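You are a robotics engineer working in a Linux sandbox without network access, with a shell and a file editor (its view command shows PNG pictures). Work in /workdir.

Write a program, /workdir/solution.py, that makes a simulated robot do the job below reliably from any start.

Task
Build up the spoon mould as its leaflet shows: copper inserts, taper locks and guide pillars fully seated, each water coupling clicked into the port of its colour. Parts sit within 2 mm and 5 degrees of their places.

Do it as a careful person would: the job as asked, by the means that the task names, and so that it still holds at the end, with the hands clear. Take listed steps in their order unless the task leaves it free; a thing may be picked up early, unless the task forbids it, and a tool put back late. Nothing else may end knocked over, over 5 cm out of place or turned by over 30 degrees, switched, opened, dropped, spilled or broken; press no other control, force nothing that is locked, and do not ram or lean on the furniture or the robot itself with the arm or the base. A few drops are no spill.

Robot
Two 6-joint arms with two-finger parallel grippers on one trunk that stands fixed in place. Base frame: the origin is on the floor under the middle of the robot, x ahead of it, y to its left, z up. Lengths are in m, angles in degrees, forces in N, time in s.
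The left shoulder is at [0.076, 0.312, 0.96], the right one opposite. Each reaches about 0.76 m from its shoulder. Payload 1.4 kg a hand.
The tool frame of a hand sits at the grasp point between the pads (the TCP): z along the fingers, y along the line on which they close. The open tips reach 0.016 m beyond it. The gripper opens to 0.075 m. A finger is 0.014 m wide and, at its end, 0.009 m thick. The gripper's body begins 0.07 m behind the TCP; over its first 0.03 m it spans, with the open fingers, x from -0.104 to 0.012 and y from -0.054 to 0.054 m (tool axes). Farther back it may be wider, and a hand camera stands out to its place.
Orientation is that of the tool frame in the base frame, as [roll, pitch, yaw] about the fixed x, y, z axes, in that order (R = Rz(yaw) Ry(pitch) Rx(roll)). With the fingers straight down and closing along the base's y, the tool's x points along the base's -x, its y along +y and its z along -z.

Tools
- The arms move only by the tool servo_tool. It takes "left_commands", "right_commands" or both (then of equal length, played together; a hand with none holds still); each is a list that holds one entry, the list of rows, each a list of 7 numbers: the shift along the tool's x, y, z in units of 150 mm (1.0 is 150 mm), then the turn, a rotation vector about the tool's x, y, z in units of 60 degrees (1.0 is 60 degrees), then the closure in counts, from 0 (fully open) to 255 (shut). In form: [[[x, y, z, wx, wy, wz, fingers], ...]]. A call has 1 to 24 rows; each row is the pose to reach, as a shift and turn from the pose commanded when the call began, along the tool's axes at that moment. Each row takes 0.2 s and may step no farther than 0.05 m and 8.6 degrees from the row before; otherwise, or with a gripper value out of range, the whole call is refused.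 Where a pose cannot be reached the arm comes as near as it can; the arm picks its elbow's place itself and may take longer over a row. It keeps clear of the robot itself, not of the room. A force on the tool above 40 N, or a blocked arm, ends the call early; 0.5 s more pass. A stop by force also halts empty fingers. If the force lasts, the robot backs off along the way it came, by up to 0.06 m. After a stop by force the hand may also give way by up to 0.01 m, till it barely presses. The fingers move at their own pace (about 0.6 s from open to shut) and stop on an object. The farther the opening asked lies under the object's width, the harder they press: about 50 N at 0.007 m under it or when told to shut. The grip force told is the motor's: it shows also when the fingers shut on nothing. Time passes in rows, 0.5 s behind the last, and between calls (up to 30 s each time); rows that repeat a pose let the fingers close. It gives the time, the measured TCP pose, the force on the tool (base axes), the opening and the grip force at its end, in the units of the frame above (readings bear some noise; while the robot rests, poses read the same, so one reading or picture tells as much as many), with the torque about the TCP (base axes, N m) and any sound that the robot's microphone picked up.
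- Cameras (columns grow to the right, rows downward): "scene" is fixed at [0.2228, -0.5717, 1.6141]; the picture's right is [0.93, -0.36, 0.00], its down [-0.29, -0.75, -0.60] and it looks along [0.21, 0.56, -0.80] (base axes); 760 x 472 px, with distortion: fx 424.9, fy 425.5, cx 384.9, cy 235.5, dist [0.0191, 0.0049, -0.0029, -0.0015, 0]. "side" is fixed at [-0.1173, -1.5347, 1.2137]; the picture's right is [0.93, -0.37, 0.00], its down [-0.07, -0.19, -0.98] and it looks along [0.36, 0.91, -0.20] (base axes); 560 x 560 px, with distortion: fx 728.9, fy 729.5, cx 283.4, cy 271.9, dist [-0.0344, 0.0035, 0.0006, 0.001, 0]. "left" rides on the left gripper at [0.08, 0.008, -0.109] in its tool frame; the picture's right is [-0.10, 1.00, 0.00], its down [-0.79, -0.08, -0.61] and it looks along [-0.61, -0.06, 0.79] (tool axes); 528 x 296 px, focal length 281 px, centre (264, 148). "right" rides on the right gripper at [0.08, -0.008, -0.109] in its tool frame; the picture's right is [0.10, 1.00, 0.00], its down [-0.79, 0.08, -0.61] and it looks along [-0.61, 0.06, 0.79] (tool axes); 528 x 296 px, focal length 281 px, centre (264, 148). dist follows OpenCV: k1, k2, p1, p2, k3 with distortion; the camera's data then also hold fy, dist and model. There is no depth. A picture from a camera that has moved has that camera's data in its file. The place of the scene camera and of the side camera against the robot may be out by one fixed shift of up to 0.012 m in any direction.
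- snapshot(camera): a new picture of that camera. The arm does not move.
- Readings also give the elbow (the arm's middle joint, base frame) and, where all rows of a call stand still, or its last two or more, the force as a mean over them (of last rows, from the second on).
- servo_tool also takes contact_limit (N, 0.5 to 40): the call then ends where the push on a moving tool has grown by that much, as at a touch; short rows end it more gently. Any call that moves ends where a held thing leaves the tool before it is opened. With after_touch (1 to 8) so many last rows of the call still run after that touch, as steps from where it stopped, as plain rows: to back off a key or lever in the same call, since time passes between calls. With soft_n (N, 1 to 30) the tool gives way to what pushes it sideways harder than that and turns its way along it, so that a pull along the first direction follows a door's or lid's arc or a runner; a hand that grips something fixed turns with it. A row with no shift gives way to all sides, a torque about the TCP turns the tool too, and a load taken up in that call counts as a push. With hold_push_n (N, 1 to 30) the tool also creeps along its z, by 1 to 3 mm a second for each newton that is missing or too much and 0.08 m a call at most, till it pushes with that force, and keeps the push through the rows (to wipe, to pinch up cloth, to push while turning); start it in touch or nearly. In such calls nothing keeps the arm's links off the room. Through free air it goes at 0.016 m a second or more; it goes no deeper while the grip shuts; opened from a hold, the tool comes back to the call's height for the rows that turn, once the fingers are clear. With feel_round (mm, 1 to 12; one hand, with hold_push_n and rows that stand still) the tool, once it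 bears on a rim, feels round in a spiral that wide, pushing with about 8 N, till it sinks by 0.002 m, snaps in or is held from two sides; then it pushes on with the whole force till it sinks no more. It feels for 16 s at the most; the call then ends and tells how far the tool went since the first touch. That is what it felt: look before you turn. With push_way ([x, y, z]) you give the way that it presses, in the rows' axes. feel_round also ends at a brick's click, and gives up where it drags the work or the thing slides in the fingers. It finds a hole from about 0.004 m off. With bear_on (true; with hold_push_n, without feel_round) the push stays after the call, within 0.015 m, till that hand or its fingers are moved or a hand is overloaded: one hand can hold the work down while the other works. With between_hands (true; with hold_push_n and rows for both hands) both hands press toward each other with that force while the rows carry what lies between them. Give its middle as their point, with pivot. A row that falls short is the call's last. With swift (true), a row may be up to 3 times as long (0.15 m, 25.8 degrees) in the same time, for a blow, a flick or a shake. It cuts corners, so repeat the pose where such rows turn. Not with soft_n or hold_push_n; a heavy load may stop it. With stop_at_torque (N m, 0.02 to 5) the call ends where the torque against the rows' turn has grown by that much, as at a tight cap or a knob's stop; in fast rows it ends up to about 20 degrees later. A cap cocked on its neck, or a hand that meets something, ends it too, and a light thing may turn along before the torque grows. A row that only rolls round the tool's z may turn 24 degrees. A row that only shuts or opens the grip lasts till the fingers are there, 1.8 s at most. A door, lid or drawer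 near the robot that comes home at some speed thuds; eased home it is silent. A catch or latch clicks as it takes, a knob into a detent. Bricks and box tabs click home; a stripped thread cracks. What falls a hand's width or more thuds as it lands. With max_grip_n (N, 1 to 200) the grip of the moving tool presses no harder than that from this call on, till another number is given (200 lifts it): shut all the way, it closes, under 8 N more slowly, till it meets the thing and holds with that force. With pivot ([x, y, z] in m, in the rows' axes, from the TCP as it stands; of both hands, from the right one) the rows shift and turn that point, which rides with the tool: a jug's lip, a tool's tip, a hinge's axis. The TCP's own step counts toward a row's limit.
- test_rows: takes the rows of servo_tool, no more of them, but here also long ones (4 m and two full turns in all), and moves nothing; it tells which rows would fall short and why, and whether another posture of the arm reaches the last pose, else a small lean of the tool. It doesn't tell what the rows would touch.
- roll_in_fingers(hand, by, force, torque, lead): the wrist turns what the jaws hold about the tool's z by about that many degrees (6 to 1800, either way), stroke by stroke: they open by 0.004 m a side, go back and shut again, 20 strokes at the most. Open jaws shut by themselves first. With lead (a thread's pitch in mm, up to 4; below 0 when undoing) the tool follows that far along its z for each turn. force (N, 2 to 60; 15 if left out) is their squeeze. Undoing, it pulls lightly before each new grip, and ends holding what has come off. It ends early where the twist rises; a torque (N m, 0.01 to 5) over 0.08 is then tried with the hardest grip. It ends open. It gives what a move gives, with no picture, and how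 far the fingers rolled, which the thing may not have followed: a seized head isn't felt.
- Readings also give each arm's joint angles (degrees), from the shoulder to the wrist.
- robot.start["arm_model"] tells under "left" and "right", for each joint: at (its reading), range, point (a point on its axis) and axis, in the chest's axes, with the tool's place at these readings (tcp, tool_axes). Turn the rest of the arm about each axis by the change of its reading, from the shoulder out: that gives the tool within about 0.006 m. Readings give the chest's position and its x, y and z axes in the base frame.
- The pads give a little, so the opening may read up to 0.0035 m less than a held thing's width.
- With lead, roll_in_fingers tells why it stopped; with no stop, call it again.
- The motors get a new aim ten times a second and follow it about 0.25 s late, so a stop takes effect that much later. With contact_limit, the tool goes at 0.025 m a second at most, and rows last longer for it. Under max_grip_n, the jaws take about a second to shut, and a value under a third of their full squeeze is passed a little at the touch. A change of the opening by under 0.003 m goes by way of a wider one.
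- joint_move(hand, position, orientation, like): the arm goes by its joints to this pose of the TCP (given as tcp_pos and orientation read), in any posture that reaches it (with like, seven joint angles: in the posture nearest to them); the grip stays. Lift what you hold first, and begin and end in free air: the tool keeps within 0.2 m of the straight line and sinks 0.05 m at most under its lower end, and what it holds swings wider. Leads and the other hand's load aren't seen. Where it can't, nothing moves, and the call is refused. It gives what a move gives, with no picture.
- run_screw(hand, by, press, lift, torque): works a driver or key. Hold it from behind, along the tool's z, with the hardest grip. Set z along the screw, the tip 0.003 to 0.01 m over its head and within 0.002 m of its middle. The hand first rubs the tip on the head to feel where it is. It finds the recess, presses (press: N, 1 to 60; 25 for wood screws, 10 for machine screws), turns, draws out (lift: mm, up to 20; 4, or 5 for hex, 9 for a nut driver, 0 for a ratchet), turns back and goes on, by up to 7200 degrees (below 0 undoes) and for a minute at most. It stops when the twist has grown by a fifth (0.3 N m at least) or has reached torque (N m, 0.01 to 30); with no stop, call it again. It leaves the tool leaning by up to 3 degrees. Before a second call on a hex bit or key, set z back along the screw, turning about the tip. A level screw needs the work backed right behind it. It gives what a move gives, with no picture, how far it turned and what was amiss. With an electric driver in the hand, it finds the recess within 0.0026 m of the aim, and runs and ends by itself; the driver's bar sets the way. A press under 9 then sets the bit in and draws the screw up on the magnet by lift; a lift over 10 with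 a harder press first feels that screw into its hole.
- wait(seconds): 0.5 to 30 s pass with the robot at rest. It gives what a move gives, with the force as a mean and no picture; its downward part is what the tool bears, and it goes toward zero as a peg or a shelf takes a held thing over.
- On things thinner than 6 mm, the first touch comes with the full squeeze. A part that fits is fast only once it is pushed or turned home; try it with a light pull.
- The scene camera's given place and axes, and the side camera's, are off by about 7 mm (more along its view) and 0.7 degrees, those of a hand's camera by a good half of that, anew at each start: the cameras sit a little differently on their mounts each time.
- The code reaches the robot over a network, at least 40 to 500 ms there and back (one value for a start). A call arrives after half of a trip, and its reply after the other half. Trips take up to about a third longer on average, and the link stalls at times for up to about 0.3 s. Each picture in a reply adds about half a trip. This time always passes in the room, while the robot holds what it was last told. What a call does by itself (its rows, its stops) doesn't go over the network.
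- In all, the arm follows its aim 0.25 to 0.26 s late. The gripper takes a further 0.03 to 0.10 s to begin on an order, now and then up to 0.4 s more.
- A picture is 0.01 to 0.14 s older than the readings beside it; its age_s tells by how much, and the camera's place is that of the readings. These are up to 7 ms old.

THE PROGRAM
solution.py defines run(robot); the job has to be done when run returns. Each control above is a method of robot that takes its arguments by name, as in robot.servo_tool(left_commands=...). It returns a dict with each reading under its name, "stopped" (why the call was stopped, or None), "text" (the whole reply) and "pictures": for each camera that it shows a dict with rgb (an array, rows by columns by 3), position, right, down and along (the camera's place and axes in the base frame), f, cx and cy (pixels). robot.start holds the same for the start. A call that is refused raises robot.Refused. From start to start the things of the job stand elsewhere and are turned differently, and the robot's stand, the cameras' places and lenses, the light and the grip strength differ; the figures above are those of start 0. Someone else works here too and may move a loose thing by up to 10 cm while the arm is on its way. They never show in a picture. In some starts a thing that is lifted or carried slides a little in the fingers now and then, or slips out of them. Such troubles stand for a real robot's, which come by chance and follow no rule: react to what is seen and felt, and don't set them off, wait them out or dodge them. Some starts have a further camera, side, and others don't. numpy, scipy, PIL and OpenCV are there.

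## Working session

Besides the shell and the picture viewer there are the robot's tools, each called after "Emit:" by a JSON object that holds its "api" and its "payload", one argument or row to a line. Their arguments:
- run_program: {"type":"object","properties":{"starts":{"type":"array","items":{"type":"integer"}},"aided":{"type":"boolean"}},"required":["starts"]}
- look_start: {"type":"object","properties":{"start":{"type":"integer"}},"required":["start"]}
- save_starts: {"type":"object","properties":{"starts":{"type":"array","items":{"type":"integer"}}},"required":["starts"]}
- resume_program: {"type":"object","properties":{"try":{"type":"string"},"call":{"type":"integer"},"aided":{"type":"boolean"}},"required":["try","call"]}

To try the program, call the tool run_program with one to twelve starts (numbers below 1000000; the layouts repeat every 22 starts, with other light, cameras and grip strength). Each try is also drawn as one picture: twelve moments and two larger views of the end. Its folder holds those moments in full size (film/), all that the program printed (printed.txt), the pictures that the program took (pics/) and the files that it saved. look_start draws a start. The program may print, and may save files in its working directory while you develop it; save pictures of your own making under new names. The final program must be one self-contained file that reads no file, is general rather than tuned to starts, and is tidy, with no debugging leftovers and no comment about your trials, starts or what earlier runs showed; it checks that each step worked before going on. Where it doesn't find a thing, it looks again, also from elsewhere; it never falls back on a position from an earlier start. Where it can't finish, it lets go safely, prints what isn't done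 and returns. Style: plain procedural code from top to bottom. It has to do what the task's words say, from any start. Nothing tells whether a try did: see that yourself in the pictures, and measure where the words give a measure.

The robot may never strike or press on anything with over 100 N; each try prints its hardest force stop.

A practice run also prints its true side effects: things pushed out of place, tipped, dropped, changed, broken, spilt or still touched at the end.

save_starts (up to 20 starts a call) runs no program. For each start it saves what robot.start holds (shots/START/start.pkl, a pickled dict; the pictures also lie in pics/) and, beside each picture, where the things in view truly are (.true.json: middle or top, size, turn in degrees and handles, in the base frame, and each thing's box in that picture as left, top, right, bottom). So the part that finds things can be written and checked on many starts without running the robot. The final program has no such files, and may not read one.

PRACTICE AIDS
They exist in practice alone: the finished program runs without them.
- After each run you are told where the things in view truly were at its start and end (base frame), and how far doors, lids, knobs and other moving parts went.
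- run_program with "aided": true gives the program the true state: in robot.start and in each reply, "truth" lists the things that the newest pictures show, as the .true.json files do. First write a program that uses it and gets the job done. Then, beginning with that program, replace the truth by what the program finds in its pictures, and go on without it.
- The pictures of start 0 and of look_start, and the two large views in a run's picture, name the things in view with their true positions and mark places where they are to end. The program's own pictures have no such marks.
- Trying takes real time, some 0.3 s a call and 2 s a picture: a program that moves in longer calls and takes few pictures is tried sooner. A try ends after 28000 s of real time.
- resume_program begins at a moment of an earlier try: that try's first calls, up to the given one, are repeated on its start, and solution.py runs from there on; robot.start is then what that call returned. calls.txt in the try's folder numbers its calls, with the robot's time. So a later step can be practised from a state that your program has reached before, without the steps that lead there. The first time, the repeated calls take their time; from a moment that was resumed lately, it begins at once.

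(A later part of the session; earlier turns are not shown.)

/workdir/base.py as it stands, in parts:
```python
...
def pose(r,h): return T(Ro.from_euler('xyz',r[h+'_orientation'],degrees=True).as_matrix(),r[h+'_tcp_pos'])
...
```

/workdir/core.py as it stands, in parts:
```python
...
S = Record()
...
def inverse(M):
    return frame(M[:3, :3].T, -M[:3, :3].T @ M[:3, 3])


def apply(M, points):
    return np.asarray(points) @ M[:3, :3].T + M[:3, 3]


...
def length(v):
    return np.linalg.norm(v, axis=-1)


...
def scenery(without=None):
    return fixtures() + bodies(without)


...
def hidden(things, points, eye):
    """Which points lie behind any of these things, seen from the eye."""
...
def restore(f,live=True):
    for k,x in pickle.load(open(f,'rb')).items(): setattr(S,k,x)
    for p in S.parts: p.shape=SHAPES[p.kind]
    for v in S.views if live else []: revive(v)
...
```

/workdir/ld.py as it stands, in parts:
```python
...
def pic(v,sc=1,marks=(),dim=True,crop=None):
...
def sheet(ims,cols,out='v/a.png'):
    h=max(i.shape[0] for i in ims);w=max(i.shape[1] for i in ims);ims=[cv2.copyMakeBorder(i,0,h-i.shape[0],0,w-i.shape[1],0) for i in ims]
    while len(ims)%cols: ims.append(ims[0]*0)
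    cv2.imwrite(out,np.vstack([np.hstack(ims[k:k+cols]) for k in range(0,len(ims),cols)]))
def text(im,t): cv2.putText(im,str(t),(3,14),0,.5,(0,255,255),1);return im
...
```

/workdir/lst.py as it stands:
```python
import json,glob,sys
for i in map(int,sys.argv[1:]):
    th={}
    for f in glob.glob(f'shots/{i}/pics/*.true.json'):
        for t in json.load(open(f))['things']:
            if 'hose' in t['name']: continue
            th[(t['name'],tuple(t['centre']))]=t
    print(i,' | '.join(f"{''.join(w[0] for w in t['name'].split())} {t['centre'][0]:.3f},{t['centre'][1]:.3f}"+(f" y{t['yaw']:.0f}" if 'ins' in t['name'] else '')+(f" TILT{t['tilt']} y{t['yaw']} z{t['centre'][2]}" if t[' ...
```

```bash
cd /workdir; dmesg 2>/dev/null | grep -i -c "killed process"; dmesg 2>/dev/null | grep -i "killed process" | cut -c1-160 | head -10; cat > lg.sh <<'E'
#!/bin/bash
# lg.sh RUN:START [grep -v pattern]
grep -v "${2:-push\|at grip\|shut\|hover\|settle\|SAID\|inside\|loose\|held\|in place}" runs/${1/:/_start}/log.txt | sed 's/real=[0-9]* //; s/  */ /g' | cut -c1-${W:-140}
E
chmod +x lg.sh; ./lg.sh 018:115 | head -40
```

```text
0
leaflet (array([0. , 0.2, 0. ]), 183) mould [0.5 0.1 0.8] [8, 7] [t=62 cpu=15]
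 stock insert fallen=False merit 0.86 views 4 colour 0.84 at [-137.3 -240.9 -27.8] lean 0 looked=False [0.86, 0.63]
 stock insert fallen=False merit 0.86 views 6 colour 0.89 at [-177.7 9.8 -27.9] lean 0 looked=False [0.86, 0.59]
 stock insert fallen=False merit 0.84 views 5 colour 0.89 at [-165.6 -103. -27.7] lean 0 looked=False [0.84, 0.7]
 stock insert fallen=False merit 0.77 views 7 colour 0.85 at [114.9 -9.7 -28.2] lean 0 looked=False [0.77, 0.64]
 stock lock fallen=False merit 0.92 views 4 colour 0.74 at [-102.2 267.3 -22.1] lean 0 looked=False [0.92]
 stock lock fallen=False merit 0.89 views 5 colour 0.76 at [-189.8 103.8 -22.2] lean 0 looked=False [0.89]
 stock red fallen=False merit 0.76 views 7 colour 0.87 at [-36.6 216.5 -17.3] lean 0 looked=False [0.76]
 stock blue fallen=False merit 0.85 views 2 colour 0.60 at [-139. 187.9 -16.4] lean 0 looked=False [0.85]
 stock pillar fallen=False merit 0.81 views 7 colour 0.94 at [122.2 -92. -2.2] lean 0 looked=False [0.81, 0.48]
 stock pillar fallen=False merit 0.79 views 5 colour 0.84 at [ 68.7 -159.6 -2.2] lean 0 looked=False [0.79, 0.45]
 stock thick fallen=False merit 0.76 views 5 colour 0.82 at [ 122.3 -293.8 -1.8] lean 0 looked=False [0.76, 0.47]
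 stock pillar fallen=False merit 0.73 views 4 colour 0.80 at [ -24. -327. -2.1] lean 0 looked=False [0.73, 0.43]
MOVE insert [-177.7 9.8] -> [31. 47.] left 0.0 (0, (0, -20, 24.3), 0.0, 0.0) [t=62 cpu=33]
 stock insert fallen=False merit 0.87 views 2 colour 0.80 at [-132. -11.7 -27.4] lean 0 looked=False [0.87, 0.67]
MOVE insert [-165.6 -103. ] -> [31. 47.] left 0.4 (0, (0, -15, 24.3), 0.2, 0.2) [t=97 cpu=35]
MOVE insert [-137.3 -240.9] -> [ 31. -47.] right 1.6 (0, (180, 50, 24.3), 0.3, 1.3) [t=134 cpu=38]
MOVE insert [-132. -11.7] -> [-31. 47.] left 2.7 (0, (-90, 0, 24.3), 1.0, 1.6) [t=187 cpu=41]
MOVE insert [114.9 -9.7] -> [-31. -47.] left 9.9 (0, (90, 35, 24.3), 8.3, 1.6) [t=237 cpu=46]
 stock insert fallen=False merit 0.67 views 1 colour 0.64 at [114.8 -10. -27.9] lean 0 looked=False [0.67, 0.5]
 stock insert fallen=False merit 0.75 views 2 colour 0.71 at [114.8 -10.1 -27.9] lean 0 looked=True [0.75, 0.57]
MOVE insert [114.8 -10.1] -> [-31. -47.] left 8.5 (0, (90, 35, 24.3), 6.9, 1.6) [t=259 cpu=54]
 stock insert fallen=False merit 0.68 views 1 colour 0.60 at [114.7 -9.8 -27.9] lean 0 looked=False [0.68, 0.55]
 stock insert fallen=False merit 0.75 views 2 colour 0.69 at [114.7 -10. -27.9] lean 0 looked=True [0.75, 0.59]
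MOVE insert [114.7 -10. ] -> [-31. -47.] left 8.5 (0, (90, 35, 24.3), 6.8, 1.6) [t=281 cpu=61]
 stock insert fallen=False merit 0.68 views 1 colour 0.60 at [114.5 -10.1 -27.9] lean 0 looked=False [0.68, 0.52]
 stock insert fallen=False merit 0.74 views 2 colour 0.75 at [114.9 -10.3 -28.2] lean 0 looked=True [0.74, 0.58]
MOVE insert [114.9 -10.3] -> [-31. -47.] left 8.7 (0, (90, 35, 24.3), 7.1, 1.6) [t=303 cpu=68]
 stock insert fallen=False merit 0.66 views 1 colour 0.60 at [114.6 -10.1 -27.9] lean 0 looked=False [0.66, 0.54]
 stock insert fallen=False merit 0.75 views 2 colour 0.81 at [114.9 -10.2 -28.1] lean 0 looked=True [0.75, 0.59]
MOVE insert [114.9 -10.2] -> [-31. -47.] left 8.7 (0, (90, 35, 24.3), 7.1, 1.6) [t=325 cpu=74]
 stock insert fallen=False merit 0.67 views 1 colour 0.60 at [114.6 -9.9 -27.9] lean 0 looked=False [0.67, 0.52]
 stock insert fallen=False merit 0.75 views 2 colour 0.75 at [115. -10.2 -28.2] lean 0 looked=True [0.75, 0.59]
MOVE insert [115. -10.2] -> [-31. -47.] left 8.8 (0, (90, 35, 24.3), 7.2, 1.6) [t=346 cpu=81]
 stock insert fallen=False merit 0.67 views 1 colour 0.70 at [114.6 -9.9 -27.9] lean 0 looked=False [0.67, 0.55]
 stock insert fallen=False merit 0.74 views 2 colour 0.81 at [115. -9.9 -28.1] lean 0 looked=True [0.74, 0.59]
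MOVE insert [115. -9.9] -> [-31. -47.] left 8.8 (0, (90, 35, 24.3), 7.2, 1.6) [t=368 cpu=120]
 stock insert fallen=False merit 0.68 views 1 colour 0.70 at [114.8 -9.8 -27.9] lean 0 looked=False [0.68, 0.5]
 stock insert fallen=False merit 0.73 views 2 colour 0.81 at [115. -10. -28.] lean 0 looked=True [0.73, 0.6]
MOVE insert [115. -10.] -> [-31. -47.] left 8.7 (0, (90, 35, 24.3), 7.0, 1.6) [t=390 cpu=126]
```

```bash
cd /workdir; for s in 117 124; do echo == $s; ./lg.sh 018:$s | grep -v "stock.*fallen=False merit 0.[789].*looked=False" | head -34; done; for s in 114 116 121 122; do echo == $s; ./lg.sh 018:$s | grep -v "stock.*fallen=False merit 0.[789].*looked=False" | head -8; done
```

```text
== 117
leaflet (array([-1. , 0.2, 0. ]), 215) mould [ 0.5 -0. 0.8] [8, 7] [t=65 cpu=15]
 stock blue fallen=True merit 0.77 views 5 colour 0.67 at [ 24. 197. -25.8] lean 60 looked=False [0.77, 0.72]
 stock pillar fallen=True merit 0.83 views 5 colour 0.80 at [-136.1 -38. -29.2] lean 94 looked=False [0.83, 0.67, 0.62, 0.5]
 stock blue fallen=True merit 0.77 views 5 colour 0.67 at [ 24. 197. -25.8] lean 60 looked=False [0.77, 0.72]
 stock pillar fallen=True merit 0.85 views 7 colour 0.85 at [-136.1 -38.2 -29.4] lean 94 looked=True [0.85, 0.68, 0.6, 0.44]
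 stock blue fallen=True merit 0.75 views 7 colour 0.71 at [ 23.7 196.8 -25.3] lean 61 looked=True [0.75, 0.72]
MOVE insert [-108.8 198.8] -> [31. 47.] left 1.1 (0, (180, 50, 24.3), 0.0, 1.1) [t=145 cpu=139]
MOVE insert [-108.9 198.6] -> [31. 47.] left 1.1 (0, (180, 50, 24.3), 0.0, 1.1) [t=172 cpu=141]
MOVE insert [-108.9 198.6] -> [31. 47.] left 1.0 (0, (180, 50, 24.3), 0.0, 1.0) [t=187 cpu=175]
MOVE insert [-109. 198.8] -> [31. 47.] left 1.1 (0, (180, 50, 24.3), 0.0, 1.1) [t=206 cpu=177]
MOVE insert [-108.9 198.7] -> [31. 47.] left 1.1 (0, (180, 50, 24.3), 0.0, 1.1) [t=223 cpu=179]
MOVE insert [-108.9 198.8] -> [31. 47.] left 1.1 (0, (180, 50, 24.3), 0.0, 1.1) [t=241 cpu=181]
MOVE insert [-109. 198.7] -> [31. 47.] left 1.1 (0, (180, 50, 24.3), 0.0, 1.1) [t=257 cpu=183]
MOVE insert [-108.9 198.7] -> [31. 47.] left 1.1 (0, (180, 50, 24.3), 0.0, 1.1) [t=274 cpu=185]
MOVE insert [-108.9 198.8] -> [31. 47.] left 1.1 (0, (180, 50, 24.3), 0.0, 1.1) [t=292 cpu=187]
MOVE insert [-108.9 198.7] -> [31. 47.] left 1.1 (0, (180, 50, 24.3), 0.0, 1.1) [t=309 cpu=189]
MOVE insert [-108.9 198.7] -> [31. 47.] left 1.1 (0, (180, 50, 24.3), 0.0, 1.1) [t=326 cpu=190]
MOVE insert [-108.9 198.8] -> [31. 47.] left 1.1 (0, (180, 50, 24.3), 0.0, 1.1) [t=342 cpu=192]
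MOVE insert [-108.9 198.7] -> [31. 47.] left 1.1 (0, (180, 50, 24.3), 0.0, 1.1) [t=360 cpu=194]
MOVE insert [-108.9 198.8] -> [31. 47.] left 1.1 (0, (180, 50, 24.3), 0.0, 1.1) [t=377 cpu=196]
MOVE insert [-109. 198.7] -> [31. 47.] left 1.1 (0, (180, 50, 24.3), 0.0, 1.1) [t=394 cpu=198]
MOVE insert [-108.9 198.7] -> [31. 47.] left 1.1 (0, (180, 50, 24.3), 0.0, 1.1) [t=412 cpu=200]
MOVE insert [-108.9 198.8] -> [ 31. -47.] right 0.8 (0, (180, 50, 24.3), 0.0, 0.8) [t=461 cpu=245]
MOVE insert [-108.9 198.8] -> [ 31. -47.] right 0.8 (0, (180, 50, 24.3), 0.0, 0.8) [t=493 cpu=248]
MOVE insert [-108.9 198.8] -> [ 31. -47.] right 0.8 (0, (180, 50, 24.3), 0.0, 0.8) [t=525 cpu=252]
MOVE insert [-108.8 198.8] -> [ 31. -47.] right 0.8 (0, (180, 50, 24.3), 0.0, 0.8) [t=561 cpu=255]
MOVE insert [-109. 198.9] -> [ 31. -47.] right 0.8 (0, (180, 50, 24.3), 0.0, 0.8) [t=595 cpu=259]
MOVE insert [-108.8 198.9] -> [ 31. -47.] right 0.8 (0, (180, 50, 24.3), 0.0, 0.8) [t=628 cpu=263]
MOVE insert [-109. 198.8] -> [ 31. -47.] right 0.8 (0, (180, 50, 24.3), 0.0, 0.8) [t=662 cpu=267]
MOVE insert [-109.2 198.8] -> [ 31. -47.] right 0.8 (0, (180, 50, 24.3), 0.0, 0.8) [t=695 cpu=271]
MOVE insert [-108.9 198.8] -> [ 31. -47.] right 0.8 (0, (180, 50, 24.3), 0.0, 0.8) [t=729 cpu=275]
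MOVE insert [-109. 198.8] -> [ 31. -47.] right 0.8 (0, (180, 50, 24.3), 0.0, 0.8) [t=763 cpu=280]
MOVE insert [-108.9 198.9] -> [ 31. -47.] right 0.8 (0, (180, 50, 24.3), 0.0, 0.8) [t=796 cpu=284]
MOVE insert [-109. 198.8] -> [ 31. -47.] right 0.8 (0, (180, 50, 24.3), 0.0, 0.8) [t=830 cpu=289]
== 124
leaflet (array([ 3. , 0.1, -0. ]), 115) mould [0.6 0. 0.8] [8, 7] [t=60 cpu=16]
 stock pillar fallen=False merit 0.64 views 2 colour 0.67 at [-115.4 -293.7 -1.9] lean 0 looked=False [0.64, 0.48]
MOVE insert [-136.4 154.9] -> [-190. 140.] left 6.1 (1, (180, 0, 13), 0.0, 6.1) [t=60 cpu=36]
MOVE insert [-190.5 140.9] -> [31. 47.] left 2.0 (0, (-90, 50, 24.3), 0.0, 2.0) [t=112 cpu=38]
MOVE insert [-190. 140.9] -> [31. 47.] left 2.1 (0, (-90, 50, 24.3), 0.0, 2.1) [t=126 cpu=40]
MOVE insert [-111.5 -159.3] -> [ 31. -47.] right 4.0 (0, (90, 50, 24.3), 1.6, 2.3) [t=158 cpu=42]
MOVE insert [-137.4 54.4] -> [-31. 47.] left 5.9 (0, (-90, 35, 24.3), 4.1, 1.7) [t=200 cpu=44]
Trying again: the left arm was stopped: stopped in row 4 (left hand): the force on the tool passed its limit at 40 N (the readings are from 
MOVE insert [-56.8 276.8] -> [-190. 140.] left 5.7 (1, (180, 15, 13), 0.0, 5.7) [t=226 cpu=46]
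MOVE insert [-188.9 140.1] -> [-31. 47.] left 1.6 (0, (-90, 35, 24.3), 0.0, 1.6) [t=258 cpu=48]
MOVE insert [-138. 54.6] -> [-190. 105.] left 7.0 (1, (0, 30, 24.3), 0.2, 5.8) [t=295 cpu=52]
MOVE insert [-190.8 104.1] -> [-31. -47.] right 3.3 (0, (90, 35, 24.3), 0.3, 2.0) [t=319 cpu=54]
Trying again: the fingers did not get to the part
MOVE insert [-191.7 104.5] -> [-31. -47.] right 4.4 (0, (90, 40, 24.3), 0.6, 1.8) [t=343 cpu=55]
MOVE insert [-190.8 116.7] -> [-31. -47.] right 4.5 (0, (90, 40, 24.3), 0.7, 1.8) [t=345 cpu=55]
Trying again: the part is not seen in the fingers
Trying again: the part is not seen in the fingers
Trying again: the part is not seen in the fingers
Trying again: the part is not seen in the fingers
Trying again: the part is not seen in the fingers
Trying again: the part is not seen in the fingers
Trying again: the part is not seen in the fingers
Trying again: the part is not seen in the fingers
Trying again: the part is not seen in the fingers
Trying again: the part is not seen in the fingers
Trying again: the part is not seen in the fingers
Trying again: the part is not seen in the fingers
Trying again: the part is not seen in the fingers
== 114
leaflet (array([ 0. , 0.1, -0. ]), 178) mould [0.6 0. 0.8] [8, 7] [t=68 cpu=15]
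 stock blue fallen=False merit 0.60 views 2 colour 0.40 at [-158.5 191.2 -16.8] lean 0 looked=False [0.6]
 stock blue fallen=False merit 0.84 views 4 colour 0.67 at [-158.6 190.6 -16.8] lean 0 looked=True [0.84]
 stock red fallen=True merit 0.51 views 1 colour 0.50 at [111.3 106.8 -25.4] lean 72 looked=False [0.51, 0.16]
 stock red fallen=True merit 0.50 views 2 colour 0.80 at [104.1 111.1 -20.6] lean 66 looked=True [0.5, 0.44]
 stock red fallen=True merit 0.50 views 2 colour 0.80 at [104.1 111.1 -20.6] lean 66 looked=True [0.5, 0.44]
 stock red fallen=True merit 0.50 views 2 colour 0.80 at [104.1 111.1 -20.6] lean 66 looked=True [0.5, 0.44]
 stock red fallen=True merit 0.50 views 2 colour 0.80 at [104.1 111.1 -20.6] lean 66 looked=True [0.5, 0.44]
== 116
leaflet (array([-1. , 0.2, 0. ]), 235) mould [0.6 0. 0.8] [8, 6] [t=67 cpu=16]
 stock thick fallen=False merit 0.62 views 6 colour 0.88 at [ 41.2 -285.7 -1.8] lean 0 looked=False [0.62, 0.42]
 stock pillar fallen=False merit 0.57 views 7 colour 0.82 at [ 114.2 -289.5 -2. ] lean 0 looked=False [0.57, 0.39]
 stock pillar fallen=False merit 0.55 views 8 colour 0.84 at [ 122. -243.9 -2.1] lean 0 looked=False [0.55, 0.32]
 stock thick fallen=False merit 0.42 views 3 colour 0.59 at [ 163.7 -407.5 -2. ] lean 0 looked=False [0.42, 0.41]
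 stock pillar fallen=False merit 0.56 views 8 colour 0.82 at [ 114.1 -289.5 -1.9] lean 0 looked=True [0.56, 0.35]
 stock pillar fallen=False merit 0.54 views 8 colour 0.84 at [ 121.9 -243.9 -1.8] lean 0 looked=False [0.54, 0.34]
 stock pillar fallen=False merit 0.55 views 8 colour 0.86 at [ 121.7 -244. -1.6] lean 0 looked=True [0.55, 0.35]
== 121
leaflet (array([-3. , 0.1, 0. ]), 114) mould [0.5 0. 0.8] [8, 2] [t=61 cpu=18]
 stock insert fallen=False merit 0.67 views 2 colour 0.77 at [-148.2 -296.1 -26.8] lean 0 looked=False [0.67, 0.46]
 stock insert fallen=False merit 0.60 views 6 colour 0.82 at [-161.4 8.6 -28.7] lean 0 looked=False [0.6, 0.48]
 stock insert fallen=False merit 0.50 views 5 colour 0.83 at [-183.2 -90.1 -28.7] lean 0 looked=False [0.5, 0.44]
 stock insert fallen=False merit 0.45 views 5 colour 0.68 at [-187.8 157.2 -26.9] lean 0 looked=False [0.45, 0.39]
 stock lock fallen=False merit 0.64 views 4 colour 0.88 at [-71.4 277.7 -21.9] lean 0 looked=False [0.64]
 stock red fallen=False merit 0.54 views 3 colour 0.57 at [-119.4 237.6 -16.7] lean 0 looked=False [0.54]
 gap? lock [-71.4 277.7] [6 4 3] 0.41 54
== 122
leaflet (array([-2. , 0.1, 0. ]), 173) mould [0.5 0. 0.8] [8, 7] [t=68 cpu=14]
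 stock lock fallen=False merit 0.58 views 3 colour 0.38 at [-101.8 264.5 -22.8] lean 0 looked=False [0.58]
 stock pillar fallen=False merit 0.56 views 2 colour 0.53 at [-133.7 -267.1 -1.9] lean 0 looked=False [0.56, 0.4]
 stock pillar fallen=False merit 0.47 views 1 colour 0.62 at [-188.5 -282.4 -2.1] lean 0 looked=False [0.47, 0.33]
 stock pillar fallen=False merit 0.44 views 8 colour 0.80 at [120.1 -35.7 -2.3] lean 0 looked=False [0.44, 0.38]
 stock pillar fallen=False merit 0.56 views 2 colour 0.53 at [-133.7 -267.1 -1.9] lean 0 looked=False [0.56, 0.4]
 stock pillar fallen=False merit 0.47 views 1 colour 0.62 at [-188.5 -282.4 -2.1] lean 0 looked=False [0.47, 0.33]
 stock pillar fallen=False merit 0.53 views 4 colour 0.67 at [-134.2 -266.2 -1.2] lean 0 looked=True [0.53, 0.33]
```

```bash
cd /workdir; ./lg.sh 018:117 stock | sed -n 2,8p;  python - <<'E'
from ld import *
import core
core.restore('runs/018_start117/S.pkl',False)
print(len(S.views))
idx=[i for i,v in enumerate(S.views) if hasattr(v,'marks')][:2]
sheet([text(pic(S.views[i],1.5,[(getattr(S.views[i],'marks',[]),(255,0,0)),(getattr(S.views[i],'edges',[]),(255,255,0))],dim=True),i) for i in idx],2)
E
./lg.sh 018:124 "stock\|push" | sed -n '/MOVE insert \[-137.4/,$p' | head -70
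```

```text
MOVE insert [-108.8 198.8] -> [31. 47.] left 1.1 (0, (180, 50, 24.3), 0.0, 1.1) [t=145 cpu=139]
 loose 0.0 0.41 9 0.0 [-11.8 -7.1 0.2] [True]
MOVE insert [-108.9 198.6] -> [31. 47.] left 1.1 (0, (180, 50, 24.3), 0.0, 1.1) [t=172 cpu=141]
 loose 0.0 0.38 23 0.0 [-11.7 -8.2 0.1] [True]
MOVE insert [-108.9 198.6] -> [31. 47.] left 1.0 (0, (180, 50, 24.3), 0.0, 1.0) [t=187 cpu=175]
 loose 0.0 0.39 23 0.0 [-11.6 -8.1 0.1] [True]
MOVE insert [-109. 198.8] -> [31. 47.] left 1.1 (0, (180, 50, 24.3), 0.0, 1.1) [t=206 cpu=177]
327
MOVE insert [-137.4 54.4] -> [-31. 47.] left 5.9 (0, (-90, 35, 24.3), 4.1, 1.7) [t=200 cpu=44]
 loose 0.94 0.96 125 0.44 [-0.6 0.2 0. ] [True]
 at grip [15.6 0.4 23.4]
 at grip [13.3 0.4 22.1]
 at grip [13.4 0.3 20.4]
 SAID 221.4 stopped in row 4 (left hand): the force on the tool passed its limit at 40 N (the readings are from after the stop); the command
Trying again: the left arm was stopped: stopped in row 4 (left hand): the force on the tool passed its limit at 40 N (the readings are from 
MOVE insert [-56.8 276.8] -> [-190. 140.] left 5.7 (1, (180, 15, 13), 0.0, 5.7) [t=226 cpu=46]
 loose 0.86 0.89 118 0.67 [-0.2 0.3 -0.2] [True]
 at grip [0.6 2.2 0.6]
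 shut 0.0374
 hover [11. -4.1 20.8] True [-0. 0.2 -0.1 0.4 -2.1 -0.7]
 held 0.87 87 [-0.1 0. 0.2 0.9 0.2 0.2] 0.85 87 [-0.1 -0.1 0.5 0.7 0.1 0.5]
 loose 0.84 0.84 118 0.67 [ 1.1 0.1 -0.5] [True]
MOVE insert [-188.9 140.1] -> [-31. 47.] left 1.6 (0, (-90, 35, 24.3), 0.0, 1.6) [t=258 cpu=48]
 loose 0.91 0.91 125 0.67 [0.1 0.8 0.2] [True]
 at grip [1.1 1.3 0. ]
 shut 0.0614
 hover [ 6.3 -2.5 26.4] True [ 0. -0.3 -0.2 -2. -0.8 -0.8]
 held 0.81 103 [-0.1 -0. 0.1 0.6 0.1 0.4] 0.93 103 [-0.5 -0.7 0.3 0.7 0.1 0.4]
 settle [3.4, 1.8, 1.3, 1.6, 2.4, 1.7, 0.9] down [ 0.2 -0.3 -1.1] lean 0.2 depth 6
 held 0.86 82 [-0.1 -0.1 0.2 0.4 -0.1 -0.7] 0.94 82 [-0.1 -0.7 0.3 0.6 -0.1 -0.7]
 inside [ 0. 0.3 -5.8] True
 in place 0.91 98 rise -0.2 lean 0.9 [0.1 0.3] [True]
MOVE insert [-138. 54.6] -> [-190. 105.] left 7.0 (1, (0, 30, 24.3), 0.2, 5.8) [t=295 cpu=52]
 loose 0.9 0.9 117 0.67 [0.8 0.3 0.1] [True]
 at grip [0. 0.5 1.5]
 at grip [0.9 0.3 0.2]
 shut 0.0373
 hover [ 9.6 -6.4 21.4] True [ 0. -0.2 -0.1 -1.9 0.2 -0.9]
 held 0.91 94 [-0. -0.2 0.1 2.6 0.1 1.2] 0.87 94 [-0.1 -0.4 0.3 2.7 0. 1.1]
 loose 0.85 0.85 117 0.67 [-0.8 -0.9 -0.2] [True]
MOVE insert [-190.8 104.1] -> [-31. -47.] right 3.3 (0, (90, 35, 24.3), 0.3, 2.0) [t=319 cpu=54]
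 loose 0.95 0.96 124 0.67 [-0.9 0.3 0.3] [True]
 at grip [12.3 12.5 4.2]
 at grip [0.1 1.1 7.9]
 at grip [0.2 0.6 2.4]
 at grip [1.8 3.7 3.4]
Trying again: the fingers did not get to the part
MOVE insert [-191.7 104.5] -> [-31. -47.] right 4.4 (0, (90, 40, 24.3), 0.6, 1.8) [t=343 cpu=55]
 loose 0.43 0.66 98 0.67 [ 1. 12.2 0.2] [True]
MOVE insert [-190.8 116.7] -> [-31. -47.] right 4.5 (0, (90, 40, 24.3), 0.7, 1.8) [t=345 cpu=55]
 loose 0.85 0.88 98 0.67 [-0.2 0.5 -0.1] [True]
 at grip [11.5 6.6 10. ]
 at grip [0.9 5.6 2.9]
 at grip [1.7 1.4 2.5]
 at grip [0.6 0.9 0.3]
 shut 0.0669
 hover [10.2 -4.5 18.6] True [-0.1 -0.4 -0. -3. 1.2 -1.2]
 held 0.41 79 [-0. -0. 0.1 3.3 1. 1.6] 0.37 116 [ -0.1 -34.7 0.6 9.4 0.3 -1.1]
 held 0.36 147 [-0. 0.8 0.1 1.7 0.6 -1.2] 0.45 218 [-0.2 21.8 0.2 16.9 0.5 18.7]
Trying again: the part is not seen in the fingers
MOVE insert [-20.8 -51.5] -> [-31. -47.] right 4.9 (0, 'held', 0.0, 1.9) [t=378 cpu=58]
 hover [ 8.5 -1.2 17.9] True [-0. -0.5 0. -3.2 1.1 -1.1]
 held 0.4 78 [-0. 0. 0. 1.4 0.8 3. ] 0.51 90 [-0.2 24.2 -0.1 19.4 -0.9 15.1]
 held 0.38 121 [-0. 2.2 0.1 1.7 -0. -1.9] 0.45 193 [-0.2 21.9 0. 15.6 1.1 20.1]
Trying again: the part is not seen in the fingers
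MOVE insert [-22.5 -48.2] -> [-31. -47.] right 4.9 (0, 'held', 0.0, 1.9) [t=392 cpu=60]
 hover [ 8.7 0.4 24.2] True [-0. -0.4 0. -2.6 1. -1.1]
 held 0.43 74 [ 0.1 -0. -0.2 -1. -0. 0.6] 0.51 117 [ -0.3 -40.3 -0.3 12.5 0.4 -1.8]
 held 0.41 122 [-0. -1.8 -0.2 -2.9 0.7 1.1] 0.4 179 [ -0.2 -16.4 -0.2 -9.6 0.4 14.9]
Trying again: the part is not seen in the fingers
MOVE insert [-22.3 -46.6] -> [-31. -47.] right 4.9 (0, 'held', 0.0, 1.9) [t=406 cpu=61]
 hover [ 7.5 -0.2 18.5] True [-0. -0.5 -0. -3. 0.7 -1. ]
 held 0.42 76 [-0. -0. 0. 1.8 0.8 2.3] 0.45 124 [ -0. -40.1 0. -0.3 0.1 15.2]
 held 0.35 157 [-0. -3.3 0.2 -1. 1.2 -1.7] 0.48 195 [-0. 21.9 -0.3 14.9 0. 20.7]
Trying again: the part is not seen in the fingers
MOVE insert [-23.5 -47.2] -> [-31. -47.] right 4.9 (0, 'held', 0.0, 1.9) [t=419 cpu=62]
 hover [ 7.8 1.4 16.3] True [-0.1 -0.5 0. -3.3 1.2 -1.1]
 held 0.4 76 [ 0.1 0. -0.1 -0.1 0.3 2.4] 0.41 120 [ -0.1 -32.9 -0.4 15.1 0.5 -1. ]
```

View /workdir/v/a.png

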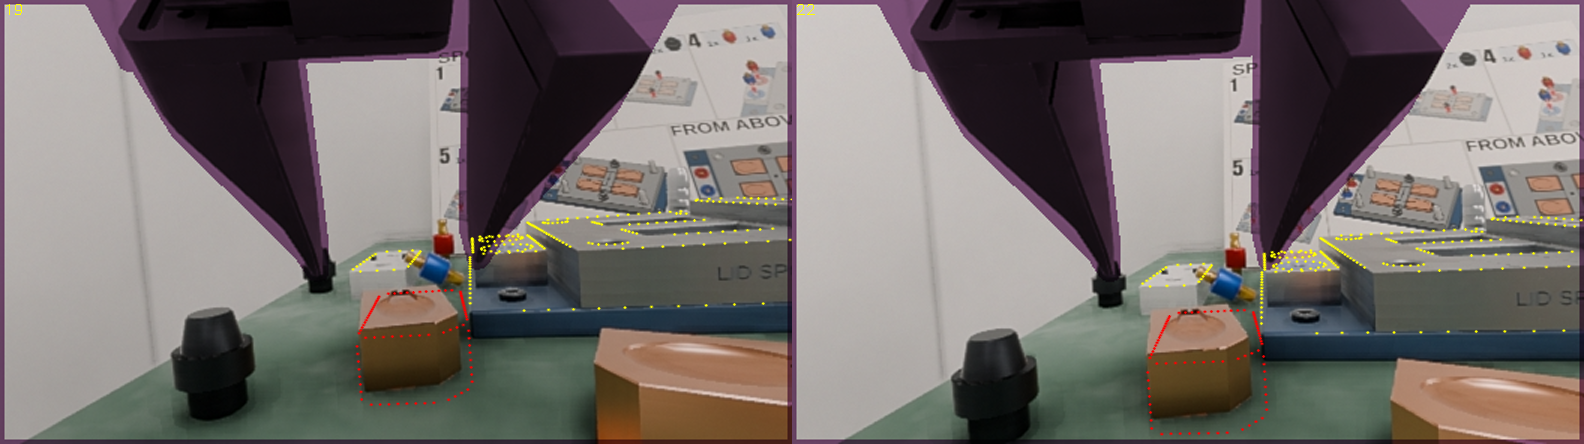

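```bash
cd /workdir; python - <<'E'
from ld import *
import core
core.restore('runs/018_start117/S.pkl',False)
v=S.views[19];eye=v.pose[:3,3];print(eye*1000,apply(inverse(S.base),eye))
for p,st in zip(S.parts,pickle.loads(v.state)): p.pose,p.seated,p.in_hand=st
print([(p.kind,(p.pose[:2,3]*1000).round()) for p in S.parts if p.pose is not None])
p=min(S.parts,key=lambda p:length(p.pose[:2,3]-[-.109,.199]))
for t in scenery(p):
    h=hidden([t],apply(p.pose,p.shape.points),eye)
    if h.any(): print(t.middle*1000,t.half*1000,h.mean())
E
ls runs/018_start124/pics | grep png | tail -52 | head -24 | tr '\n' ' '; python lst.py 14
```

```text
[-287.22  167.39   30.84] [0.25 0.17 0.81]
[('insert', array([-109.,  199.])), ('insert', array([-176.,  107.])), ('insert', array([-161.,    3.])), ('insert', array([-170., -124.])), ('lock', array([ 27., 288.])), ('lock', array([-154.,  261.])), ('red', array([106., 194.])), ('blue', array([ 29., 177.])), ('pillar', array([103.,  -5.])), ('pillar', array([-160., -210.])), ('pillar', array([-98., -39.])), ('thick', array([ 216., -269.]))]
[-489.7     1.15  -55.  ] [147.5 460.  125. ] 1.0
066_left.png 069_left.png 071_left.png 078_left.png 087_left.png 091_left.png 096_right.png 104_right.png 115_right.png 120_right.png 123_left.png 140_left.png 147_left.png 153_left.png 156_left.png 161_left.png 173_left.png 178_left.png 180_left.png 188_left.png 194_left.png 198_right.png 210_right.png 213_right.png 14 bwc 0.477,0.273 | ci 0.487,0.055 y-10 | ci 0.488,0.155 y-143 | ci 0.513,-0.160 y-39 | ci 0.568,0.278 y-146 | gp 0.428,-0.109 | gp 0.509,-0.295 | gp 0.615,-0.273 | rwc 0.476,-0.067 | tl 0.438,-0.006 | tl 0.692,0.193 | tgp 0.805,-0.292
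```

```bash
cd /workdir/runs/018_start124/pics; python /workdir/mo.py /workdir/v/a.png 2 1.4 123_left.png 198_right.png 210_right.png 213_right.png $(ls | grep png | tail -27 | head -2); cat /workdir/mo.py | head -20; ls | grep png | tail -28 | head -5
```

```text
import sys,cv2,numpy as np,os
# mo.py out cols scale files...
out,cols,sc=sys.argv[1],int(sys.argv[2]),float(sys.argv[3]);ims=[]
for f in sys.argv[4:]:
    im=cv2.imread(f)
    if 'left' in f or 'right' in f: im=im[::-1,::-1]
    im=cv2.resize(im,(int(528*sc),int(296*sc)),interpolation=cv2.INTER_CUBIC)
    cv2.putText(im,os.path.basename(f)[:-4],(5,18),0,.55,(0,255,255),1);ims.append(im)
while len(ims)%cols: ims.append(ims[0]*0)
cv2.imwrite(out,np.vstack([np.hstack(ims[k:k+cols]) for k in range(0,len(ims),cols)]))
225_right.png
227_left.png
232_right.png
235_left.png
240_right.png
```

View /workdir/v/a.png

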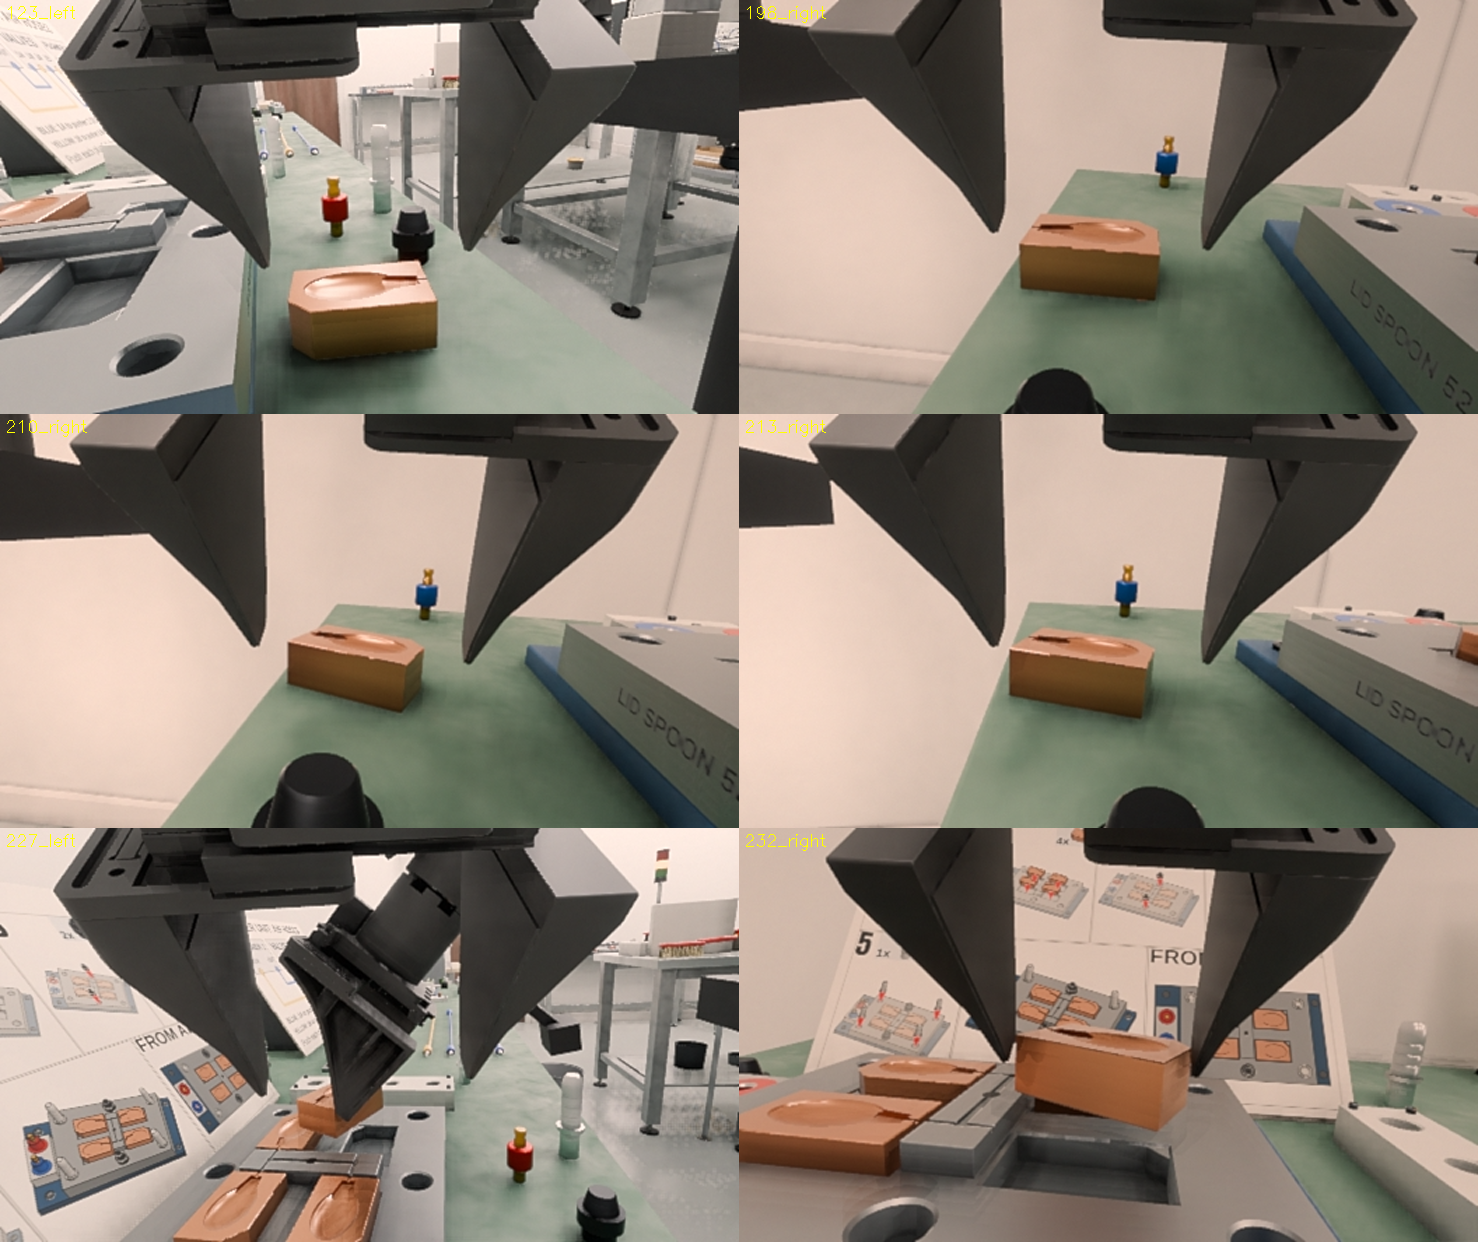

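```bash
cd /workdir; for s in 110 118 120 123; do echo == $s; W=110 ./lg.sh 018:$s | grep -v "stock.*fallen=False merit 0.[6789]" | uniq | head -26; done; echo; grep -h "at grip" runs/018_*/log.txt | awk -F'[][]' '{split($2,a," "); if (a[1]>5||a[2]>4||a[3]>5) print}' | head -20;  grep -h "at grip" runs/018_*/log.txt | wc -l; grep -n -B12 -A8 "Trying again: the left" runs/018_start117/log.txt | cut -c1-170
```

```text
== 110
leaflet (array([-2. , 0.1, -0.1]), 168) mould [0.6 0. 0.8] [8, 7] [t=68 cpu=14]
MOVE insert [-152.8 47.5] -> [31. 47.] left 1.5 (0, (-90, 30, 24.3), 0.0, 1.5) [t=68 cpu=32]
MOVE insert [-153.7 -61.4] -> [ 31. -47.] left 4.0 (0, (90, 40, 24.3), 1.3, 2.7) [t=136 cpu=35]
MOVE insert [ -64.5 -305.6] -> [-31. 47.] right 3.2 (0, (-90, 50, 24.3), 1.2, 2.1) [t=185 cpu=38]
MOVE insert [ -72.5 -305.8] -> [-31. 47.] right 2.5 (0, (-90, 50, 24.3), 0.3, 2.1) [t=196 cpu=39]
MOVE insert [145.4 260. ] -> [-31. -47.] left 0.9 (0, (0, 45, 24.3), 0.3, 0.6) [t=225 cpu=41]
MOVE lock [-150.8 217.8] -> [72. 0.] left 1.5 (0, (45, 18.5), 0.0, 1.5) [t=285 cpu=44]
MOVE lock [-68.6 213.7] -> [-72. 0.] left 0.6 (0, (20, 18.5), 0.0, 0.6) [t=337 cpu=48]
MOVE red [ 81.7 185. ] -> [ 24. 147.8] left 3.7 (0, (35, 29), 0.2, 0.5) [t=382 cpu=50]
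MOVE blue [-98.4 152.9] -> [-24. 147.8] left 2.4 (0, (5, 23.5), 0.6, 1.8) [t=419 cpu=52]
MOVE pillar [-125.2 -147. ] -> [ 66. 102.] left 0.4 (0, (35, 45), 0.0, 0.4) [t=462 cpu=88]
MOVE pillar [-158.8 -209.7] -> [ 66. -102.] right 0.6 (0, (45, 45), 0.0, 0.6) [t=514 cpu=91]
MOVE pillar [-194.7 -151.3] -> [-66. 102.] left 0.0 (0, (20, 45), 0.0, 0.0) [t=571 cpu=95]
MOVE thick [ 57.2 -302. ] -> [ -66. -102.] right 0.5 (0, (40, 45), 0.0, 0.5) [t=638 cpu=99]
The mould is built up.
END [t=759 cpu=155]
== 118
leaflet (array([ 1. , 0.1, -0. ]), 223) mould [0.6 0.1 0.8] [8, 7] [t=57 cpu=14]
MOVE insert [-156.8 198. ] -> [31. 47.] left 1.6 (0, (-90, 35, 24.3), 0.0, 1.6) [t=57 cpu=32]
MOVE insert [-172.4 -85. ] -> [ 31. -47.] left 2.0 (0, (90, 50, 24.3), 0.0, 2.0) [t=114 cpu=35]
MOVE insert [-170.8 -11.2] -> [-31. 47.] left 0.4 (0, (180, 35, 24.3), 0.0, 0.4) [t=144 cpu=37]
MOVE insert [ -40.8 -298.1] -> [-190. -350.] right 4.8 (1, (180, -15, 24.3), 0.0, 4.8) [t=181 cpu=41]
MOVE insert [-191.3 -350.8] -> [-31. -47.] right 0.8 (0, (180, 50, 24.3), 0.0, 0.8) [t=212 cpu=44]
MOVE insert [-189.7 -348.9] -> [-31. -47.] right 0.8 (0, (180, 50, 24.3), 0.0, 0.8) [t=225 cpu=46]
MOVE insert [-189.8 -348.8] -> [-31. -47.] right 0.8 (0, (180, 50, 24.3), 0.0, 0.8) [t=237 cpu=48]
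MOVE insert [-189.9 -348.9] -> [-31. -47.] right 0.8 (0, (180, 50, 24.3), 0.0, 0.8) [t=249 cpu=50]
MOVE insert [-189.8 -348.8] -> [-31. -47.] right 0.8 (0, (180, 50, 24.3), 0.0, 0.8) [t=261 cpu=52]
MOVE insert [-189.9 -348.8] -> [-31. -47.] right 0.8 (0, (180, 50, 24.3), 0.0, 0.8) [t=273 cpu=54]
MOVE insert [-189.9 -348.8] -> [-31. -47.] right 0.8 (0, (180, 50, 24.3), 0.0, 0.8) [t=284 cpu=56]
MOVE insert [-189.7 -348.9] -> [-31. -47.] right 0.8 (0, (180, 50, 24.3), 0.0, 0.8) [t=297 cpu=57]
MOVE insert [-189.6 -348.8] -> [-31. -47.] right 0.8 (0, (180, 50, 24.3), 0.0, 0.8) [t=308 cpu=59]
MOVE insert [-189.8 -348.8] -> [-31. -47.] right 0.8 (0, (180, 50, 24.3), 0.0, 0.8) [t=320 cpu=61]
MOVE insert [-189.8 -348.9] -> [-31. -47.] right 0.8 (0, (180, 50, 24.3), 0.0, 0.8) [t=332 cpu=63]
MOVE insert [-189.8 -348.8] -> [-31. -47.] right 0.8 (0, (180, 50, 24.3), 0.0, 0.8) [t=344 cpu=64]
MOVE insert [-189.8 -348.8] -> [-31. -47.] right 0.8 (0, (180, 50, 24.3), 0.0, 0.8) [t=355 cpu=66]
MOVE insert [-189.8 -348.7] -> [-31. -47.] right 0.8 (0, (180, 50, 24.3), 0.0, 0.8) [t=366 cpu=68]
MOVE insert [-189.7 -348.8] -> [-31. -47.] right 0.8 (0, (180, 50, 24.3), 0.0, 0.8) [t=378 cpu=101]
MOVE lock [-163.1 47.6] -> [72. -0.] left 1.7 (0, (45, 18.5), 0.0, 1.7) [t=390 cpu=104]
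MOVE lock [-47. 189.2] -> [-72. 0.] left 0.6 (0, (20, 18.5), 0.0, 0.6) [t=434 cpu=107]
MOVE red [-162.7 137.8] -> [ 24. 147.8] left 2.2 (0, (25, 23.5), 0.0, 2.2) [t=478 cpu=110]
MOVE blue [-103.3 263.1] -> [-24. 147.8] left 1.9 (0, (15, 23.5), 0.0, 1.9) [t=534 cpu=112]
 stock blue fallen=False merit 0.53 views 2 colour 0.80 at [-64.7 263.4 -17.3] lean 0 looked=False [0.53]
 stock blue fallen=False merit 0.44 views 2 colour 0.80 at [-86. 132.2 -3.7] lean 0 looked=False [0.44]
== 120
leaflet (array([0. , 0.2, 0. ]), 223) mould [0.6 0.1 0.8] [8, 7] [t=58 cpu=15]
MOVE insert [-156.3 -173.5] -> [31. 47.] left 1.6 (0, (-90, 35, 24.3), 0.0, 1.6) [t=58 cpu=34]
MOVE insert [-123.5 -46.8] -> [ 31. -47.] right 1.9 (0, (90, 45, 24.3), 0.0, 1.9) [t=122 cpu=37]
MOVE insert [-201.3 227.6] -> [-31. 47.] left 0.0 (0, (0, -20, 24.3), 0.0, 0.0) [t=158 cpu=39]
MOVE insert [ -49.6 -310.4] -> [-190. -245.] right 4.6 (1, (-90, 5, 13), 0.0, 4.6) [t=206 cpu=44]
MOVE insert [-189.5 -244.8] -> [-31. -47.] right 0.6 (0, (180, 45, 24.3), 0.0, 0.6) [t=233 cpu=47]
MOVE lock [-139.1 156.7] -> [72. -0.] left 1.6 (0, (45, 18.5), 0.0, 1.6) [t=306 cpu=54]
MOVE lock [-52.7 290. ] -> [-72. -0.] left 0.6 (0, (20, 18.5), 0.0, 0.6) [t=353 cpu=57]
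MOVE red [-87.9 231.9] -> [ 24. 147.8] left 2.2 (0, (25, 23.5), 0.0, 2.2) [t=387 cpu=60]
MOVE pillar [-115. -307.5] -> [ 66. 102.] left 1.2 (0, (55, 45), 0.3, 0.9) [t=434 cpu=95]
MOVE pillar [ 128.6 -202.7] -> [ 66. -102.] right 0.8 (0, (50, 45), 0.0, 0.8) [t=494 cpu=99]
MOVE pillar [ 147.9 -246.7] -> [-66. 102.] right 0.8 (0, (50, 45), 0.1, 0.8) [t=553 cpu=102]
MOVE thick [ 113.4 -146.7] -> [ -66. -102.] right 0.8 (0, (50, 45), 0.0, 0.8) [t=603 cpu=106]
Not done: blue
END [t=747 cpu=173]
== 123
leaflet (array([0. , 0.2, 0. ]), 205) mould [0.5 0. 0.8] [8, 7] [t=60 cpu=14]
 stock pillar fallen=False merit 0.52 views 3 colour 0.88 at [-200.2 -212.7 -1.7] lean 0 looked=False [0.52, 0
 stock blue fallen=True merit 0.79 views 8 colour 0.53 at [124.7 167. -30.3] lean 92 looked=False [0.79, 0.76]
 stock blue fallen=True merit 0.79 views 8 colour 0.65 at [124.7 167.8 -29.9] lean 92 looked=True [0.79, 0.75]
MOVE insert [-157.1 186.6] -> [31. 47.] left 0.9 (0, (180, 50, 24.3), 0.0, 0.9) [t=110 cpu=60]
MOVE insert [-170.3 -286.7] -> [ 31. -47.] right 0.9 (0, (180, 50, 24.3), 0.2, 0.8) [t=167 cpu=63]
MOVE insert [-170.1 -286.7] -> [ 31. -47.] right 0.9 (0, (180, 50, 24.3), 0.1, 0.8) [t=186 cpu=65]
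MOVE insert [-169.9 -286.5] -> [ 31. -47.] right 0.9 (0, (180, 50, 24.3), 0.1, 0.8) [t=199 cpu=67]
MOVE insert [-169.8 -286.5] -> [ 31. -47.] right 0.9 (0, (180, 50, 24.3), 0.1, 0.8) [t=212 cpu=69]
MOVE insert [-170. -286.6] -> [ 31. -47.] right 0.9 (0, (180, 50, 24.3), 0.1, 0.8) [t=225 cpu=72]
MOVE insert [-170. -286.6] -> [ 31. -47.] right 0.9 (0, (180, 50, 24.3), 0.2, 0.8) [t=238 cpu=74]
MOVE insert [-162.7 43.7] -> [-31. 47.] left 0.5 (0, (0, -15, 24.3), 0.1, 0.4) [t=279 cpu=77]
MOVE insert [-133.4 99.1] -> [-31. 47.] right 0.6 (0, (0, 45, 24.3), 0.0, 0.6) [t=295 cpu=79]
MOVE insert [-133.2 99.1] -> [-31. 47.] right 0.6 (0, (0, 40, 24.3), 0.0, 0.5) [t=324 cpu=82]
MOVE insert [-129. -176.9] -> [-31. -47.] right 0.4 (0, (180, 20, 24.3), 0.1, 0.3) [t=372 cpu=115]
MOVE lock [-69.7 205.1] -> [72. 0.] left 1.2 (0, (35, 18.5), 0.0, 1.2) [t=428 cpu=119]
 gap? blue [102.6 161.3] [4 4] 0.69 36
MOVE lock [115.6 -13. ] -> [-72. -0.] left 13.1 (0, (40, 30), 6.6, 0.5) [t=482 cpu=127]
MOVE lock [116.3 -12.4] -> [-72. -0.] left 12.9 (0, (40, 30), 6.4, 0.5) [t=513 cpu=135]

   at grip [6.2 6.2 8.3]
   at grip [1.7 5.1 7.6]
   at grip [5.2 1.8 5.5]
   at grip [ 9.7  1.  10. ]
   at grip [ 7.6  1.4 12.7]
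   at grip [15.6  0.4 23.4]
   at grip [13.3  0.4 22.1]
   at grip [13.4  0.3 20.4]
   at grip [12.3 12.5  4.2]
   at grip [0.1 1.1 7.9]
   at grip [11.5  6.6 10. ]
   at grip [0.9 5.6 2.9]
121
145-   push 3 [-1.7 -0.3 -1.7] [-9.7, -4.6, -1.0]
146-   held 0.81 72 [-0.1 -0.1 -0.   0.4 -0.1 -0.7] 0.73 72 [-0.   1.2  0.1  2.2 -0.  -4. ]
147-   inside [  0.1  -0.  -12.5] True
148-   in place 0.92 196 rise -0.1 lean 0.3 [0.1 0.3] [True, True]
149-MOVE lock [-154.1  260.5] -> [72.  0.] right 1.5 (0, (45, 18.5), 0.0, 1.5) [t=1155 real=2509 cpu=314]
150-   loose 0.03 0.04 83 0.0 [-0.1 -0.2 -0.5] [False]
151-   stock lock fallen=False merit 0.85 views 2 colour 0.80 at [-82.4 213.4 -22.6] lean 0 looked=False [0.85]
152-MOVE lock [-82.4 213.4] -> [72.  0.] left 1.4 (0, (40, 18.5), 0.0, 1.4) [t=1181 real=2532 cpu=317]
153-   loose 0.86 0.86 80 0.67 [-0.4 -0.1  0.3] [True]
154-   at grip [1.5 0.2 0.3]
155-   shut 0.0255
156-   SAID 1195.9 stopped in row 9 (left hand): the held thing left the tool; the commanded pose is now the measured one
157:Trying again: the left arm was stopped: stopped in row 9 (left hand): the held thing left the tool; the commanded pose is now the measured one
158-   stock lock fallen=False merit 0.49 views 2 colour 0.80 at [ -5.2 200.9 -23.1] lean 0 looked=False [0.49]
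159-   stock lock fallen=True merit 0.62 views 2 colour 0.53 at [ -2.2 197.4 -26.5] lean 84 looked=False [0.62, 0.52]
160-   stock lock fallen=True merit 0.61 views 4 colour 0.67 at [ -1.6 198.4 -27.8] lean 87 looked=True [0.61, 0.46]
161-   stock lock fallen=True merit 0.40 views 3 colour 0.52 at [ 64.2 124.9 -12.4] lean 103 looked=False [0.4, 0.26]
162-MOVE lock [ 26.9 287.6] -> [72. -0.] left 1.5 (0, (45, 18.5), 0.0, 1.5) [t=1222 real=2578 cpu=328]
163-   loose 0.94 0.94 78 0.67 [ 0.7 -0.6  0.4] [True]
164-   at grip [1.7 1.  0.7]
165-   shut 0.0254
```

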